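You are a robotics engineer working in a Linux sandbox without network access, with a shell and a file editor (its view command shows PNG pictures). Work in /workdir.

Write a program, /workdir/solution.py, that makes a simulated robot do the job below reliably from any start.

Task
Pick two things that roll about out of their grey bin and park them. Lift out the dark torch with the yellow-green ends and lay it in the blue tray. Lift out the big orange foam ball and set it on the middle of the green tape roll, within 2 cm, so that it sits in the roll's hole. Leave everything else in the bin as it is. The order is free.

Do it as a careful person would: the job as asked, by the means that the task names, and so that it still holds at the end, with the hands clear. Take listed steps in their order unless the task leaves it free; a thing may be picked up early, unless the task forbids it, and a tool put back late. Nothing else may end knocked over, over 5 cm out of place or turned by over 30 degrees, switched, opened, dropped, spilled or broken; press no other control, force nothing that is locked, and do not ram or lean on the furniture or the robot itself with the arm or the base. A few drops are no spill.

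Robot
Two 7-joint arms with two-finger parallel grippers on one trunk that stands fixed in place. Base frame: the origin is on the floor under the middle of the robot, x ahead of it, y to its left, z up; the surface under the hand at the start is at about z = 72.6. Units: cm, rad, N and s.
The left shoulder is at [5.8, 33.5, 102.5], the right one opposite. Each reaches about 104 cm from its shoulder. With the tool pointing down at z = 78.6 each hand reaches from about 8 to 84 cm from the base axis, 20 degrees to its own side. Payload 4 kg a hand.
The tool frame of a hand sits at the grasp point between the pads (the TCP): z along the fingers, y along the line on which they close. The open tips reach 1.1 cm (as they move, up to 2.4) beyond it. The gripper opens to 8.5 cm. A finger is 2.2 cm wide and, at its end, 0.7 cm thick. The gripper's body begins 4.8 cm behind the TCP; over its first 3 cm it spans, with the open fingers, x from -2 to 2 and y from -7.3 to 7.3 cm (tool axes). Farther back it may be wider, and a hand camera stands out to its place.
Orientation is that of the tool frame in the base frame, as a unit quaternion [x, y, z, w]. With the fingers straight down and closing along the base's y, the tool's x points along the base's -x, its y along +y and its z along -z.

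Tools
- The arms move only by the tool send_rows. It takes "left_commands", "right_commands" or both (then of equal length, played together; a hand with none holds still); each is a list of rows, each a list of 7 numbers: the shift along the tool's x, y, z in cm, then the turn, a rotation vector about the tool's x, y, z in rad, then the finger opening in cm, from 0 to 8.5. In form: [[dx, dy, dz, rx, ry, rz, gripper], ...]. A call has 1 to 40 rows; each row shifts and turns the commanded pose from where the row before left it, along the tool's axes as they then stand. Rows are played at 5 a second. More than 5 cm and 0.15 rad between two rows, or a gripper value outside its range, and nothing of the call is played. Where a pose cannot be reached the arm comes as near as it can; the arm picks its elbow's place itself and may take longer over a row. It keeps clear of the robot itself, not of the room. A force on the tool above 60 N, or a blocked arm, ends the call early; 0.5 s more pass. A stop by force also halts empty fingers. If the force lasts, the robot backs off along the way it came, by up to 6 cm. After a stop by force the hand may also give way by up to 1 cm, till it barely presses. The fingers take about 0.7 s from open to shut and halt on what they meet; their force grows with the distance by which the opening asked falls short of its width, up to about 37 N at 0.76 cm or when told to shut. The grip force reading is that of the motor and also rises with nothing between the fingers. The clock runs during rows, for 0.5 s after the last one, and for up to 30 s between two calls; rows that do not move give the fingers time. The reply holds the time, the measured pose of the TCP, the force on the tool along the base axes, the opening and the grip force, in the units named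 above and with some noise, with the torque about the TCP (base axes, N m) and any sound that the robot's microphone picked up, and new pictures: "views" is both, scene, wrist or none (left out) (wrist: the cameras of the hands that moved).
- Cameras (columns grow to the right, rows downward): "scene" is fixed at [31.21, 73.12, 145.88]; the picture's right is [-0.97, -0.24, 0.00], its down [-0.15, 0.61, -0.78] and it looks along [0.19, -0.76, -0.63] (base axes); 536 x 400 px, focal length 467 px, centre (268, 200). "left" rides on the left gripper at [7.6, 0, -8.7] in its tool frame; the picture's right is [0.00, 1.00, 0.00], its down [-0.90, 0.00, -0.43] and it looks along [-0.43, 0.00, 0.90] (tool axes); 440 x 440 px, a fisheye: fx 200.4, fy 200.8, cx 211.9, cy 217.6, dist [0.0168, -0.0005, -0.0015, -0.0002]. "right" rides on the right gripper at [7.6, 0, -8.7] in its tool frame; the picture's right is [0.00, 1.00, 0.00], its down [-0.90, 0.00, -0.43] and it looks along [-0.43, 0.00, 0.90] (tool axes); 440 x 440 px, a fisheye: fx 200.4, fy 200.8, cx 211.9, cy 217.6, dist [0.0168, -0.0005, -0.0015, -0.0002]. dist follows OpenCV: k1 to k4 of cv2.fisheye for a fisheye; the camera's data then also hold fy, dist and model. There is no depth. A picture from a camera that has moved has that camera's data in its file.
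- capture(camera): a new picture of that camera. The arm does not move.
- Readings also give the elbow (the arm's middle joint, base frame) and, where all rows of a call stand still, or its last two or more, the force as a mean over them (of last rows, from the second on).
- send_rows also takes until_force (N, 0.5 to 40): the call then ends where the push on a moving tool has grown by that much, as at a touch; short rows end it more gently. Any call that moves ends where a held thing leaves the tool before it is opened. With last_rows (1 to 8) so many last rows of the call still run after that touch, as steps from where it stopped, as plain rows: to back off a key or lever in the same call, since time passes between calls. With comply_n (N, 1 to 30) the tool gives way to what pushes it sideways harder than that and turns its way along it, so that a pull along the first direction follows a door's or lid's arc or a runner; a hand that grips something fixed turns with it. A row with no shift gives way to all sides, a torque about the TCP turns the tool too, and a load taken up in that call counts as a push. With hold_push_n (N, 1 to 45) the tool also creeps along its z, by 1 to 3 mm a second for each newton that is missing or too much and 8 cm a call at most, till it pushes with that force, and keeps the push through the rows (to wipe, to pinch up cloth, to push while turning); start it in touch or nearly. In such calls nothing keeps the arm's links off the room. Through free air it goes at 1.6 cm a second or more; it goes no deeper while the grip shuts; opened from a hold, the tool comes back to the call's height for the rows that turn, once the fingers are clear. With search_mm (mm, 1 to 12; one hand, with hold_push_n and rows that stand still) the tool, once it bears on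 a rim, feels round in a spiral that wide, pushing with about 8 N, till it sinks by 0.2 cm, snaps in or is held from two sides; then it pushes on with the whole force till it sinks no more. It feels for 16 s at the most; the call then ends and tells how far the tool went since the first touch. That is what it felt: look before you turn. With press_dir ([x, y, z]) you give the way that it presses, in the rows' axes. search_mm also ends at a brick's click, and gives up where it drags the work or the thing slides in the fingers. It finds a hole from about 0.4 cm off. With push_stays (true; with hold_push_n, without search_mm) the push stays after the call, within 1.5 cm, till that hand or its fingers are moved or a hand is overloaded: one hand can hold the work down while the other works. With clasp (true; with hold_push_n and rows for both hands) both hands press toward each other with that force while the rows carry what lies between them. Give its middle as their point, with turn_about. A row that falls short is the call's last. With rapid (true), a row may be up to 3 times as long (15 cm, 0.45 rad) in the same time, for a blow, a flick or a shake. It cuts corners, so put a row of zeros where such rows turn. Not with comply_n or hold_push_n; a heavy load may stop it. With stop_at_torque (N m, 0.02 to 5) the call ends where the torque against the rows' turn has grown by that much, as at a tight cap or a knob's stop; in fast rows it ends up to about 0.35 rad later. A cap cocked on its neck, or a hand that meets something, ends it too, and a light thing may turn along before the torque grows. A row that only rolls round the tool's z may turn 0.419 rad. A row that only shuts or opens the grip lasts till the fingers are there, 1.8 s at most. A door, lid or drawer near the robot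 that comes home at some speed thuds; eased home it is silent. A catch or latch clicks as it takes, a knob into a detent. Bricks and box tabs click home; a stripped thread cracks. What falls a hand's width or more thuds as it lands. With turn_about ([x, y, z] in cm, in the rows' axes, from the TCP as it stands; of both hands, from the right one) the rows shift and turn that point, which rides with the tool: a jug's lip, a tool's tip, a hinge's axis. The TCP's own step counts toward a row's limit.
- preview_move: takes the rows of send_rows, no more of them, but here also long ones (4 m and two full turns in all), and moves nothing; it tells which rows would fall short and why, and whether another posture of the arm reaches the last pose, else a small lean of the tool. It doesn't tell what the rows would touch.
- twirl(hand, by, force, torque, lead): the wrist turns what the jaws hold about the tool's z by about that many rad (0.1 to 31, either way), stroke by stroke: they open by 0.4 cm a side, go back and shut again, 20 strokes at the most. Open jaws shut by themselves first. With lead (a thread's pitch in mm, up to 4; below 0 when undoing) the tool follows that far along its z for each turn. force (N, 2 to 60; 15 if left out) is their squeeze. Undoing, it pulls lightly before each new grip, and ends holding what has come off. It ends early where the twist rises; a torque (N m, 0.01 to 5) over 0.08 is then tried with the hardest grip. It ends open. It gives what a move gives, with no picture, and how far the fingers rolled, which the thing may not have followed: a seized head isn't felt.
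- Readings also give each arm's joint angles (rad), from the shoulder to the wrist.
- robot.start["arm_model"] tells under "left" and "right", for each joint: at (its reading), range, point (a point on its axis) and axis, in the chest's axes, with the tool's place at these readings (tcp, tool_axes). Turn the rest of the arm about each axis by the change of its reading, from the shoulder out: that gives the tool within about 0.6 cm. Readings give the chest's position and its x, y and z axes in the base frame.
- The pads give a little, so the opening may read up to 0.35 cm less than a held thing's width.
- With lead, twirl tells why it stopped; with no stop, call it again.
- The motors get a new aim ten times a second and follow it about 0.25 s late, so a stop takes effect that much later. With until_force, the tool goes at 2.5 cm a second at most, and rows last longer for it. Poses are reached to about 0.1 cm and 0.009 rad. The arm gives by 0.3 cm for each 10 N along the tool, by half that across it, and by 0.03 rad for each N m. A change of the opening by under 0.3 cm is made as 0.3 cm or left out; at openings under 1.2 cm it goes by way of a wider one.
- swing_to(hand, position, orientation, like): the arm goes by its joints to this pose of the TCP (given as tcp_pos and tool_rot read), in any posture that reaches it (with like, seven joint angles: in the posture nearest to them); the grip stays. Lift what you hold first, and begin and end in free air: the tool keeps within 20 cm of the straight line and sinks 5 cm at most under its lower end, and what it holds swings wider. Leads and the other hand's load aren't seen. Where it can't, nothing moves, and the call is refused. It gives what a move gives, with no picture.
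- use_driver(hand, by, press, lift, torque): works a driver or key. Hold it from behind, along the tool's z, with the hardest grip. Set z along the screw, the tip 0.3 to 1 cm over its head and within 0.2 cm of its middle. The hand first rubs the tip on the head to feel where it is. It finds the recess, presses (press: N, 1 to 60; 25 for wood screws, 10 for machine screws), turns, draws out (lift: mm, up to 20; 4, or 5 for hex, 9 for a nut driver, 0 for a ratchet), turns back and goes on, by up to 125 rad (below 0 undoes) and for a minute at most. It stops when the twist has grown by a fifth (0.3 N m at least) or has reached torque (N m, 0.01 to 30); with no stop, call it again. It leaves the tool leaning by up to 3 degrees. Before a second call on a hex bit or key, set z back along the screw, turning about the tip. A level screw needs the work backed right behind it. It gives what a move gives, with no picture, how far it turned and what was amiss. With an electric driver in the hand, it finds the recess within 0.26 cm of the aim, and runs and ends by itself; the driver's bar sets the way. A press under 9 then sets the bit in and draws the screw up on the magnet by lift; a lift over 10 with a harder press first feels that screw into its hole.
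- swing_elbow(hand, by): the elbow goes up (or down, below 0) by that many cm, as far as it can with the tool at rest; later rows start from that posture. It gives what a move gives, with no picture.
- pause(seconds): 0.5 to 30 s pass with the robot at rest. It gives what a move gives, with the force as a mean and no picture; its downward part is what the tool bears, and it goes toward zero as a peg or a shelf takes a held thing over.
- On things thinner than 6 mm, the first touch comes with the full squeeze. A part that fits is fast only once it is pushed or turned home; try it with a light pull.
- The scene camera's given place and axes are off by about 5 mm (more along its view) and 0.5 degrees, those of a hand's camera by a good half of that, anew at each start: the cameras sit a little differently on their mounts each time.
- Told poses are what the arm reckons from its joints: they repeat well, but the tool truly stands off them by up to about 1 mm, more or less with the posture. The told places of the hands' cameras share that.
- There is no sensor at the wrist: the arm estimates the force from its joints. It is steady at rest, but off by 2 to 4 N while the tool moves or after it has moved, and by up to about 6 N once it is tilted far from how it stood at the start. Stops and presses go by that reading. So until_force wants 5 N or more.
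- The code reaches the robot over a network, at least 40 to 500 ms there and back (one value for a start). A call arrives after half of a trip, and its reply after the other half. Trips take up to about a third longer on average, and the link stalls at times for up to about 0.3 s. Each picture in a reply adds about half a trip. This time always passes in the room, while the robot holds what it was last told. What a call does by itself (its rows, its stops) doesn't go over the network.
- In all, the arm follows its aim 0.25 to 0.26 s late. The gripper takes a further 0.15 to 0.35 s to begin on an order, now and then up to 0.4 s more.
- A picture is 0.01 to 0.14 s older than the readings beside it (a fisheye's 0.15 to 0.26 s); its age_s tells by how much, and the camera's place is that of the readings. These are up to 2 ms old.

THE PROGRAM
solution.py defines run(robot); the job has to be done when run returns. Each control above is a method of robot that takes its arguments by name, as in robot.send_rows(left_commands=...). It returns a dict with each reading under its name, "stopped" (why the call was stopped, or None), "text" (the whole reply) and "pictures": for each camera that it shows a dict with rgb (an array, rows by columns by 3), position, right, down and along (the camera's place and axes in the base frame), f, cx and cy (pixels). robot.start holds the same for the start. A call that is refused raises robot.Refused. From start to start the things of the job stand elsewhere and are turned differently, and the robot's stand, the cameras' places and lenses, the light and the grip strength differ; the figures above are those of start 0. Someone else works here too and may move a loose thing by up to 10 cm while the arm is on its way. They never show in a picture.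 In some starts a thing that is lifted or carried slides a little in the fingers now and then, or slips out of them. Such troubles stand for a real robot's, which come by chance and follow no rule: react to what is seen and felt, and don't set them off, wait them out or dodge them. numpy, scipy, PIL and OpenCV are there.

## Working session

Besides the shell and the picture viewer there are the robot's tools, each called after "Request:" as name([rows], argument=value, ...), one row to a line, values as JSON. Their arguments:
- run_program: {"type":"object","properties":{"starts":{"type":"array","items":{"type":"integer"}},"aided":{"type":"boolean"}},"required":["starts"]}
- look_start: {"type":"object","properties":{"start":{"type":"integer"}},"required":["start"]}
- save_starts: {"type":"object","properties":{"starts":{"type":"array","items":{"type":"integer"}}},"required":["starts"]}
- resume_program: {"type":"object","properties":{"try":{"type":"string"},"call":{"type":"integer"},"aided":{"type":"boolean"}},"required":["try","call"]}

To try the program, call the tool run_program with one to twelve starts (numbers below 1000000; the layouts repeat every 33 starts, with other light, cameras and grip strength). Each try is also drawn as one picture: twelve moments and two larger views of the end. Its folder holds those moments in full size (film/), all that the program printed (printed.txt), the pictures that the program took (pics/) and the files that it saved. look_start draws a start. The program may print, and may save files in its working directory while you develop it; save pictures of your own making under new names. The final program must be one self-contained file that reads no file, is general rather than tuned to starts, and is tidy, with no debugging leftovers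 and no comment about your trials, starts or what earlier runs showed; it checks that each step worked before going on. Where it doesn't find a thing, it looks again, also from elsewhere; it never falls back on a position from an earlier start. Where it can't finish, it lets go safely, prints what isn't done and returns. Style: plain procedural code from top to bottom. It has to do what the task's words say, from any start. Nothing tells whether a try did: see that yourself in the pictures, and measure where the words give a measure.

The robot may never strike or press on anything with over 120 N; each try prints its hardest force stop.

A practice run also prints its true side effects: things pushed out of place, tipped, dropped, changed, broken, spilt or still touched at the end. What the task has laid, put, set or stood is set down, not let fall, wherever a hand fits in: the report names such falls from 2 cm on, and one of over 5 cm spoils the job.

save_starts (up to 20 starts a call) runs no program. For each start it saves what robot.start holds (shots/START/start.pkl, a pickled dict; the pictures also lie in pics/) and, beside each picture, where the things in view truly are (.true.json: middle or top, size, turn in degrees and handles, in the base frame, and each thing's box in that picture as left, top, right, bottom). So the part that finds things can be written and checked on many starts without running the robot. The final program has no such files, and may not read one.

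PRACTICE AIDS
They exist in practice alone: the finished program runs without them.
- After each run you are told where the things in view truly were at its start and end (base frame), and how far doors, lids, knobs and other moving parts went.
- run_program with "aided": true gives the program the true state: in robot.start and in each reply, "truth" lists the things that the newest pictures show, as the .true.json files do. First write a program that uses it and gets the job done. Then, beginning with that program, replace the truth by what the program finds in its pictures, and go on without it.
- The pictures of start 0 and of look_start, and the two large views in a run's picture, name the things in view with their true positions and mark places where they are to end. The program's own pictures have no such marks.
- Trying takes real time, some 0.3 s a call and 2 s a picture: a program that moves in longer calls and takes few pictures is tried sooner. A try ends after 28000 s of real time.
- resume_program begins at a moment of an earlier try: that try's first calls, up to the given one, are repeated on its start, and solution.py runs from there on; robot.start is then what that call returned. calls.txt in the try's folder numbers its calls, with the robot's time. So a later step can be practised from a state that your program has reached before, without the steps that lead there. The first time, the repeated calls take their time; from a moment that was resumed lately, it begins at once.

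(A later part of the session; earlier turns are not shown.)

```bash
cd /workdir && cat part1.py
```

```text
"""Lay the torch in the blue tray and set the foam ball on the green tape roll.

Lengths are in cm and angles in rad. The pose of a thing is [x, y, z, yaw, pitch].
The pose of a hand is [x, y, z, lean about x, lean about y, yaw]; with all three
angles at zero the fingers point down and the hand's camera is on the far side.
"""
from types import SimpleNamespace

import cv2
import numpy as np
from scipy.ndimage import map_coordinates
from scipy.optimize import least_squares
from scipy.spatial.transform import Rotation

HANDS = ("left", "right")
SIDE = {"left": 1.0, "right": -1.0}

# Sizes of the furniture and of the things.
TABLE_Z = 72.0
BIN = SimpleNamespace(floor=np.array([21.5, 21.5]), rim=np.array([27.2, 27.2]), low=73.0, top=84.5)
TRAY = SimpleNamespace(floor=np.array([11.5, 9.0]), rim=np.array([12.5, 10.0]), low=72.3, top=76.0)
BALL_R = 3.3
ROLL_R, ROLL_CORE_R, ROLL_HOLE_R, ROLL_TOP = 3.1, 2.05, 1.65, 73.9
SEAT_Z = ROLL_TOP + np.sqrt(BALL_R ** 2 - ROLL_HOLE_R ** 2)
TORCH_RISE, TORCH_PITCH = 2.3, 0.045
TORCH_BODY = np.array([[-7.0, 1.7], [-6.2, 2.1], [-4.5, 1.9], [-3.0, 1.9], [-1.5, 1.9], [0.0, 1.9],
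                       [1.5, 1.9], [3.0, 2.0], [5.0, 2.7], [6.2, 2.9]])  # place along the axis, radius
CLUTTER_HEIGHT = 5.5

# How each thing is handled.
GOAL = {"torch": "tray", "ball": "roll"}
OPEN = {"torch": 6.0, "ball": 8.5}
SHUT = {"torch": 2.0, "ball": 5.5}
SAFE_Z = 93.0  # from this height on, a hand and its load clear the bin's rim
WRIST_BACK = 31.0  # from the TCP back to the wrist joint

# The stretch of the table that is searched, as a grid.
CELL = 0.5
GRID = np.stack(np.meshgrid(np.arange(10, 112, CELL), np.arange(-70, 70, CELL), indexing="ij"), -1)


# ---------------------------------------------------------------- geometry

def unit(v):
    return v / (np.linalg.norm(v, axis=-1, keepdims=True) + 1e-9)


def wrap(angle):
    return (angle + np.pi) % (2 * np.pi) - np.pi


def flat_offset(points, pose):
    """Where points lie along and across a thing, seen from above."""
    c, s = np.cos(pose[3]), np.sin(pose[3])
    return (points[..., :2] - pose[:2]) @ np.array([[c, -s], [s, c]])


def within(points, pose, half):
    return (np.abs(flat_offset(points, pose)) < half).all(-1)


def torch_axis(pose):
    """Direction from the torch's tail to its head."""
    return np.array([np.cos(pose[3]) * np.cos(pose[4]), np.sin(pose[3]) * np.cos(pose[4]), np.sin(pose[4])])


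def thing_spheres(kind, pose):
    """The ball or the torch as rows of [x, y, z, radius]."""
    if kind == "ball":
        return np.array([[*pose[:3], BALL_R]])
    return np.column_stack([pose[:3] + TORCH_BODY[:, :1] * torch_axis(pose), TORCH_BODY[:, 1]])


def finger_spheres(opening):
    """Fingers, linkage and palm in the tool frame, as rows of [x, y, z, radius]."""
    knuckle_y = opening / 2 + 0.75
    swing = np.arccos((knuckle_y - 1.32) / 5.75)
    knuckle = np.array([knuckle_y, -7.75 + 5.75 * np.sin(swing)])
    crank = np.array([3.06, -8.35]) + 3.17 * np.array([np.cos(swing - 0.99), np.sin(swing - 0.99)])
    outer = knuckle + [1.75, -0.65]
    links = [(knuckle + [-0.4, 4.1], knuckle + [-0.3, 1.5], 0.75, 0.38, 4),
             (knuckle + [0.0, 1.5], knuckle, 0.75, 0.65, 2),
             (knuckle + [0.8, 0.0], outer, 0.75, 0.6, 2),
             (outer, crank, 0.8, 0.65, 4),
             (knuckle, np.array([1.32, -7.75]), 1.35, 0.65, 5)]
    rows = [[x, side * y, z, radius]
            for start, end, half_width, radius, count in links
            for y, z in np.linspace(start, end, count)
            for x in (-half_width, half_width) for side in (-1, 1)]
    return np.array(rows + [[0.0, y, -7.2, 2.2] for y in (-2.0, 0.0, 2.0)])


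def hand_spheres(opening):
    """The whole hand: fingers, wrist, cable box, camera and the module over the camera."""
    wrist = [[0.0, 0.0, z, 4.2] for z in np.arange(-12.0, -32.0, -3.0)]
    box = [[-5.7, y, z, 1.0] for y in (-1.6, 0.0, 1.6) for z in (-7.6, -9.5, -11.4)]
    camera = [[8.2, 0.0, -9.9, 2.4]] + [[6.5, y, -15.0, 1.9] for y in (-3.2, 0.0, 3.2)]
    return np.vstack([finger_spheres(opening), wrist, box, camera])


def ground(job, point):
    """Height of what lies under a point: the bin's floor, the tray's floor or the table."""
    if within(point, job.seen["bin"], BIN.floor + 0.5):
        return BIN.low
    if "tray" in job.seen and within(point, job.seen["tray"], TRAY.floor):
        return TRAY.low
    return TABLE_Z


# ---------------------------------------------------------------- pictures

def project(view, points):
    """Pixels at which points appear, and whether they lie in the camera's field."""
    local = (points - view["position"]) @ np.array([view["right"], view["down"], view["along"]]).T
    spread = np.hypot(local[..., 0], local[..., 1]) + 1e-9
    angle = np.arctan2(spread, local[..., 2])
    if view.get("model") == "fisheye":
        reach = angle * np.polyval([*view["dist"][::-1], 1.0], np.minimum(angle, 1.6) ** 2)
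    else:
        reach = np.tan(np.minimum(angle, 1.4))
    u = view["cx"] + view["f"] * local[..., 0] * reach / spread
    v = view["cy"] + view.get("fy", view["f"]) * local[..., 1] * reach / spread
    rows, columns = view["rgb"].shape[:2]
    return np.stack([u, v], -1), (angle < 1.09) & (u > 1) & (v > 1) & (u < columns - 2) & (v < rows - 2)


def sample(image, pixels):
    return map_coordinates(image, [pixels[..., 1], pixels[..., 0]], order=1, mode="nearest", output=np.float32)


def silhouette(view, spheres, margin):
    """Mask of the pixels that some spheres cover."""
    mask = np.zeros(view["rgb"].shape[:2], np.uint8)
    for *centre, radius in spheres:
        if np.linalg.norm(centre - view["position"]) > radius + margin:
            pixels, _ = project(view, sphere_outline(np.array(centre), radius + margin, view["position"], 16))
            cv2.fillPoly(mask, [np.round(pixels).astype(np.int32)], 1)
    return mask


def table_colour(picture):
    """The table's colour in a picture that shows the strip in front of the robot."""
    strip = np.stack(np.meshgrid(np.arange(22.0, 46.0), np.arange(-60.0, 80.0), [TABLE_Z]), -1).reshape(-1, 3)
    pixels, inside = project(picture, strip)
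    smooth = cv2.GaussianBlur(picture["rgb"], (0, 0), 1.5).astype(np.float32)
    colours = smooth[pixels[inside, 1].astype(int), pixels[inside, 0].astype(int)]
    if len(colours) < 50:
        colours = smooth[::4, ::4].reshape(-1, 3)
    pale = colours[(colours.min(1) > 0.68 * colours.max(1)) & (colours.max(1) < 251)]
    if len(pale) < 20:
        return np.array([200.0, 200.0, 185.0], np.float32)
    return np.median(pale[pale[:, 1] >= np.percentile(pale[:, 1], 60)], 0)


def mount_error(job, hand, picture):
    """How far a hand's camera sits off its told place, in tool axes, from where the open pads appear."""
    pose, half = hand_pose(job, hand), job.reading[hand + "_width"] / 2
    edges = [([-1.1, 0, -2.2], [-1.1, 0, 0.5], [-1, -1, 0]), ([-0.6, 0, 1.1], [0.6, 0, 1.1], [0, -1, 1]),
             ([1.1, 0.15, 1.1], [1.1, 0.5, 1.1], [1, 0, 1])]
    pairs = np.array([[(point + gap * np.array(outward) + [0, half, 0]) * [1, side, 1] for gap in (-0.07, 0.07)]
                      for start, end, outward in edges for point in np.linspace(start, end, 6) for side in (-1, 1)])
    light = np.log(cv2.GaussianBlur(picture["rgb"].max(-1).astype(np.float32), (0, 0), 0.7) + 25)
    best = np.zeros(3)
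    for step in (0.12, 0.03):
        steps = np.arange(-9, 10) * step
        shifts = best + np.stack(np.meshgrid(steps, steps, steps), -1).reshape(-1, 3)
        pixels, _ = project(picture, pose[:3] + (pairs - shifts[:, None, None]) @ tool_axes(pose).T)
        contrast = np.tanh(1.5 * np.diff(sample(light, pixels))).mean((1, 2))
        best = shifts[contrast.argmax()]
    return best * [1, 1, 0.75] if contrast.max() > 0.4 else np.zeros(3)


def make_view(job, camera, picture):
    """Sort a picture's pixels by colour, with the table as white, and mark what the hand hides."""
    view = dict(picture, camera=camera)
    colour = cv2.GaussianBlur(picture["rgb"].astype(np.float32), (0, 0), 0.8) / job.white[camera]
    hue, saturation, value = cv2.split(cv2.cvtColor(colour, cv2.COLOR_RGB2HSV))
    hue = np.where(hue > 300, hue - 360, hue)
    chroma = saturation * value
    soft = cv2.GaussianBlur(colour, (0, 0), 1.2) + 0.01
    coolness = np.log(soft[..., 2] / soft[..., 0])
    view["hue"], view["saturation"], view["value"] = hue, saturation, value
    view["masks"] = {
        "ball": (hue > -12) & (hue < 30) & (saturation > 0.27) & (chroma > 0.12),
        "torch": (hue > 48) & (hue < 95) & (saturation > 0.13) & (chroma > 0.065),
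        "roll": (hue > 85) & (hue < 170) & (saturation > 0.19) & (chroma > 0.06),
        "tray": (hue > 200) & (hue < 240) & (saturation > 0.31) & (chroma > 0.1),
        "bin": (coolness > 0.06) & (coolness < 0.3) & (value > 0.2) & (value < 0.95),
    }
    view["hidden"] = np.zeros(value.shape, np.uint8)
    if camera in HANDS:
        pose = hand_pose(job, camera)
        view["position"] = picture["position"] + tool_axes(pose) @ job.mount[camera]
        fingers = to_base(pose, finger_spheres(job.reading[camera + "_width"]))
        view["hidden"] = cv2.morphologyEx(silhouette(view, fingers, 0.3), cv2.MORPH_CLOSE, np.ones((9, 9)))
    return view


def hiding(view, kind, pose):
    """A view in which what the ball or the torch covers counts as hidden."""
    return dict(view, hidden=view["hidden"] | silhouette(view, thing_spheres(kind, pose), 0.3))


def in_sight(job, view, points, kind):
    """Pixels of points, and whether nothing known stands between them and the camera."""
    pixels, clear = project(view, points)
    clear &= sample(view["hidden"], pixels) < 0.5
    if kind != "bin":
        eye = view["position"]
        share = np.clip((BIN.top - points[..., 2:]) / np.maximum(eye[2] - points[..., 2:], 1e-3), 0, 1)
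        crossing = points + share * (eye - points)
        in_bin = wall_distance(points, job.seen["bin"], BIN) < 0
        over_bin = wall_distance(crossing, job.seen["bin"], BIN) < 0
        clear &= (in_bin == over_bin) | (points[..., 2] > BIN.top)
    return pixels, clear


def wall_distance(points, pose, box):
    """How far points lie outside the planes of a bin's or a tray's sloping walls."""
    slope = (box.rim - box.floor) / (box.top - box.low)
    half = box.floor + slope * (points[..., 2:] - box.low)
    return ((np.abs(flat_offset(points, pose)) - half) / np.hypot(1, slope)).max(-1)


# ---------------------------------------------------------------- finding things

def sphere_outline(centre, radius, eye, count=40):
    distance = max(np.linalg.norm(centre - eye), radius + 0.1)
    ahead = unit(centre - eye)
    across = unit(np.cross(ahead, [0.3, 1.0, 0.01]))
    turn = np.linspace(0, 2 * np.pi, count, endpoint=False)[:, None]
    ring = np.cos(turn) * across + np.sin(turn) * np.cross(ahead, across)
    return centre - ahead * radius ** 2 / distance + ring * radius * np.sqrt(1 - (radius / distance) ** 2)


def torch_outline(pose, eye):
    """Edges of the yellow-green tail cap and head band."""
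    axis = torch_axis(pose)
    across = unit(np.cross(axis, eye - pose[:3]))
    facing = np.cross(across, axis)
    seams = [(s, r, turn) for s, r in ((-5.4, 1.9), (3.7, 2.1), (6.5, 2.65)) for turn in np.linspace(-1.0, 1.0, 7)]
    flanks = [(s, r, turn) for turn in (-1.45, 1.45) for s, r in
              ((-6.8, 1.95), (-6.5, 2.0), (-6.2, 2.05), (-5.9, 2.05), (4.4, 2.4), (5.0, 2.6), (5.5, 2.65), (6.0, 2.65))]
    s, r, turn = np.array(seams + flanks).T[:, :, None]
    return pose[:3] + s * axis + r * (np.cos(turn) * facing + np.sin(turn) * across)


def roll_outline(pose, eye):
    """Inner edge of the green top, and the outer edge of the top or, where the side shows, of the foot."""
    turn = np.linspace(0, 2 * np.pi, 28, endpoint=False)
    ring = np.column_stack([np.cos(turn), np.sin(turn), 0 * turn])
    outer = pose[:3] + ROLL_R * ring
    outer[ring @ (eye - pose[:3]) > ROLL_R, 2] -= ROLL_TOP - TABLE_Z
    return np.vstack([pose[:3] + ROLL_CORE_R * ring, outer])


def box_outline(pose, eye, box, with_foot):
    """The four sides of a rim; with_foot puts the foot in its place where the outer wall shows."""
    sides = []
    for quarter in range(4):
        turn = pose[3] + quarter * np.pi / 2
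        out, along = np.array([np.cos(turn), np.sin(turn), 0]), np.array([-np.sin(turn), np.cos(turn), 0])
        steps = np.linspace(-0.8, 0.8, 14)[:, None]
        rim = pose[:3] + out * box.rim[quarter % 2] + steps * along * box.rim[1 - quarter % 2]
        drop = out * (box.floor - box.rim)[quarter % 2] + [0, 0, TABLE_Z - box.top]
        sides.append(rim + drop if with_foot and np.cross(along, -drop) @ (eye - rim[0]) > 0 else rim)
    return np.vstack(sides)


def outline(kind, pose, eye):
    """Points at which a thing's colour ends, seen from the eye."""
    if kind == "ball":
        return sphere_outline(pose[:3], BALL_R, eye)
    if kind == "torch":
        return torch_outline(pose, eye)
    if kind == "roll":
        return roll_outline(pose, eye)
    return box_outline(pose, eye, TRAY if kind == "tray" else BIN, kind == "tray")


def stencil(kind, yaw):
    """Cells round a thing's middle that have its colour from above, and cells that do not."""
    size = {"ball": 6, "roll": 5, "torch": 12, "tray": 20, "bin": 42}[kind]
    steps = np.arange(-size, size + CELL / 2, CELL)
    offset = flat_offset(np.stack(np.meshgrid(steps, steps, indexing="ij"), -1), np.array([0, 0, 0, yaw]))
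    along, across, radius = offset[..., 0], np.abs(offset[..., 1]), np.linalg.norm(offset, axis=-1)
    if kind == "ball":
        return radius < 3.1, (radius > 4.4) & (radius < 5.6)
    if kind == "roll":
        return (radius > 2.1) & (radius < 3.1), (radius < 1.7) | ((radius > 4.0) & (radius < 4.7))
    if kind == "torch":
        tail = (along > -7.8) & (along < -5.4) & (across < 1.8)
        head = (along > 3.7) & (along < 6.5) & (across < 2.5)
        barrel = (along > -3.5) & (along < 2.0)
        return tail | head, (np.abs(along) < 10) & (across < 5) & (barrel | (across > 3.7) | (along > 8.3))
    beyond = (np.abs(offset) - (TRAY if kind == "tray" else BIN).rim).max(-1)
    return (beyond < 0) & (beyond > -4), (beyond > 0) & (beyond < 2.5)


def rough_places(job, views, kind):
    """The likeliest few poses of a thing, from its colour laid flat on the grid."""
    height = {"ball": 76.0, "torch": 75.8, "roll": ROLL_TOP, "tray": TRAY.top, "bin": BIN.top}[kind]
    yaws = {"torch": np.arange(-180, 180, 10), "tray": np.arange(-90, 90, 6), "bin": np.arange(-45, 45, 3)}.get(kind, [0])
    points = np.dstack([GRID, np.full(GRID.shape[:2], height)])
    coloured, known = np.zeros((2, *GRID.shape[:2]), np.float32)
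    for view in views:
        pixels, clear = in_sight(job, view, points, kind)
        coloured += clear * sample(view["masks"][kind].astype(np.uint8), pixels) / len(views)
        known += clear / len(views)
    scores = []
    for yaw in np.radians(yaws):
        yes, no = (cells.astype(np.float32) for cells in stencil(kind, yaw))
        gain = cv2.filter2D(2 * coloured - known, -1, yes, borderType=cv2.BORDER_CONSTANT)
        loss = cv2.filter2D(coloured, -1, no, borderType=cv2.BORDER_CONSTANT)
        scores.append((gain - loss) / yes.sum())
    best, best_yaw = np.max(scores, 0), np.radians(yaws)[np.argmax(scores, 0)]
    places = []
    while len(places) < 3 and best.max() > 0.03:
        cell = np.unravel_index(best.argmax(), best.shape)
        places.append(np.array([*GRID[cell], height, best_yaw[cell], 0.0]))
        best[np.linalg.norm(GRID - GRID[cell], axis=-1) < 4] = 0
    return places


def edge_distance(view, kind):
    """Signed distance in pixels from the edge of a thing's colour."""
    if kind + " edge" not in view:
        mask = cv2.medianBlur(view["masks"][kind].astype(np.uint8), 3)
        outside = cv2.distanceTransform(1 - mask, cv2.DIST_L2, 5)
        inside = cv2.distanceTransform(mask, cv2.DIST_L2, 5)
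        view[kind + " edge"] = cv2.GaussianBlur(np.where(mask, 0.5 - inside, outside - 0.5).clip(-60, 60), (0, 0), 0.7)
    return view[kind + " edge"]


def fit_outline(job, views, kind, guess, leeway):
    """Lay a thing's outline on the edges of its colour, keeping within about leeway of the guess.

    Returns the pose, the share of the outline that is in sight and the share of that which lies on an edge.
    """
    def misses(pose):
        return np.concatenate([sample(edge_distance(view, kind), project(view, outline(kind, pose, view["position"]))[0])
                               for view in views])

    def shown(pose):
        return np.concatenate([in_sight(job, view, outline(kind, pose, view["position"]), kind)[1] for view in views])

    def residuals(change, used):
        return np.concatenate([misses(guess + change) * used, change / leeway])

    def slopes(change, used):
        steps = np.diag([0.03, 0.03, 0.03, 0.003, 0.003])
        here = residuals(change, used)
        return np.column_stack([(residuals(change + step, used) - here) / step.sum() for step in steps])

    change = np.zeros(5)
    for softness in (4.0, 1.0):
        used = shown(guess + change)
        change = least_squares(residuals, change, slopes, args=(used,), loss=soft_on(len(used), softness),
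                               x_scale=[1, 1, 1, 0.1, 0.1], max_nfev=12, xtol=1e-3).x
    pose = guess + change
    used = shown(pose)
    pixels_per_cm = views[-1]["f"] / np.linalg.norm(pose[:3] - views[-1]["position"])
    tolerance = max(2.5 if kind in ("bin", "tray") else 1.3, 0.18 * pixels_per_cm)
    return pose, used.mean(), (used & (np.abs(misses(pose)) < tolerance)).sum() / max(used.sum(), 1)


def soft_on(count, softness):
    """A loss for least_squares that discounts outliers among the first count residuals."""
    def loss(squares):
        scaled = 1 + squares[:count] / softness ** 2
        rho = np.array([squares, np.ones_like(squares), np.zeros_like(squares)])
        rho[0, :count], rho[1, :count] = softness ** 2 * np.log(scaled), 1 / scaled
        return rho
    return loss


def resting_pose(job, kind, pose):
    """The pose at which a thing would lie on the ground under it."""
    if kind == "ball":
        seated = "roll" in job.seen and np.linalg.norm(pose[:2] - job.seen["roll"][:2]) < 2.0
        return np.array([*pose[:2], SEAT_Z if seated else ground(job, pose) + BALL_R, 0.0, 0.0])
    if kind == "torch":
        return np.array([*pose[:2], ground(job, pose) + TORCH_RISE, pose[3], TORCH_PITCH])
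    return pose


def is_plausible(job, view, kind, pose):
    """Tell a thing from others of like colour and shape."""
    if kind == "ball":
        disc = (silhouette(view, thing_spheres(kind, pose), -0.8) > view["hidden"])
        return disc.any() and view["masks"][kind][disc].mean() > 0.7 and np.median(view["hue"][disc]) > 5.5
    if kind == "torch":
        pixels, clear = in_sight(job, view, thing_spheres(kind, pose)[3:7, :3], kind)
        return not clear.any() or np.median(sample(view["value"], pixels[clear])) < 0.55
    return kind == "bin" or wall_distance(pose[:3], job.seen["bin"], BIN) > 0


def detect(job, views, kind, least_shown=0.3):
    """Pose of a thing in some views of it, or None. The place where it was last seen is tried first."""
    lying = np.array([8, 8, 0.02, 0.5, 0.005])
    propped = np.array([8, 8, 2.0, 0.5, 0.3])
    best, best_score = None, 0.0
    for guess in ([job.seen[kind]] if kind in job.seen else []) + rough_places(job, views, kind):
        tries = [(resting_pose(job, kind, guess), lying, 1.0)]
        if kind in ("ball", "torch"):
            tries.append((guess, propped, 0.85))
        for start, leeway, weight in tries:
            pose, shown, support = fit_outline(job, views, kind, start, leeway)
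            if shown < least_shown or support < (0.5 if kind == "bin" else 0.65) or pose[2] < resting_pose(job, kind, pose)[2] - 1.0:
                continue
            score = weight * support * shown ** 0.25
            if score > best_score and is_plausible(job, views[-1], kind, pose):
                best, best_score = pose, score
                job.debug = (float(round(shown, 2)), float(round(support, 2)), weight)  #DBG
            if support > 0.88:
                break
        if best_score > 0.85:
            break
    return best


# ---------------------------------------------------------------- moving a hand

def tool_axes(pose):
    """Rotation matrix of one hand pose, or of many."""
    lean = np.concatenate([pose[..., 3:5], 0 * pose[..., :1]], -1)
    yaw = np.concatenate([0 * pose[..., :2], pose[..., 5:]], -1)
    return (Rotation.from_rotvec(lean) * Rotation.from_rotvec(yaw)).as_matrix() * [1, -1, -1]


def pose_from(position, axes, near_yaw):
    """Hand pose for a position and a rotation matrix, or for many, with the yaw nearest to near_yaw."""
    finger = axes[..., 2]
    lean = unit(np.cross([0, 0, -1.0], finger)) * np.arccos(np.clip(-finger[..., 2:], -1, 1))
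    upright = Rotation.from_rotvec(-lean).apply(axes[..., 0])
    yaw = near_yaw + wrap(np.arctan2(upright[..., 1], upright[..., 0]) - near_yaw)
    return np.concatenate([position, lean[..., :2], yaw[..., None]], -1)


def bearing(job, hand, point):
    """Direction from a hand's shoulder to a point."""
    offset = point[..., :2] - job.shoulder[hand][:2]
    return np.arctan2(offset[..., 1], offset[..., 0])


def hand_pose(job, hand):
    """A hand's measured pose. Its yaw is unwound by the last joint, which cannot turn right round."""
    position = np.array(job.reading[hand + "_tcp_pos"])
    twist = -SIDE[hand] * job.reading[hand + "_joint angles"][6]
    return pose_from(position, Rotation.from_quat(job.reading[hand + "_tool_rot"]).as_matrix(),
                     bearing(job, hand, position) + twist)


def to_base(pose, spheres):
    """Spheres of the tool frame, placed at one hand pose or at many."""
    centres = pose[..., None, :3] + spheres[:, :3] @ np.swapaxes(tool_axes(pose), -1, -2)
    return np.concatenate([centres, np.broadcast_to(spheres[:, 3:], (*centres.shape[:-1], 1))], -1)
```

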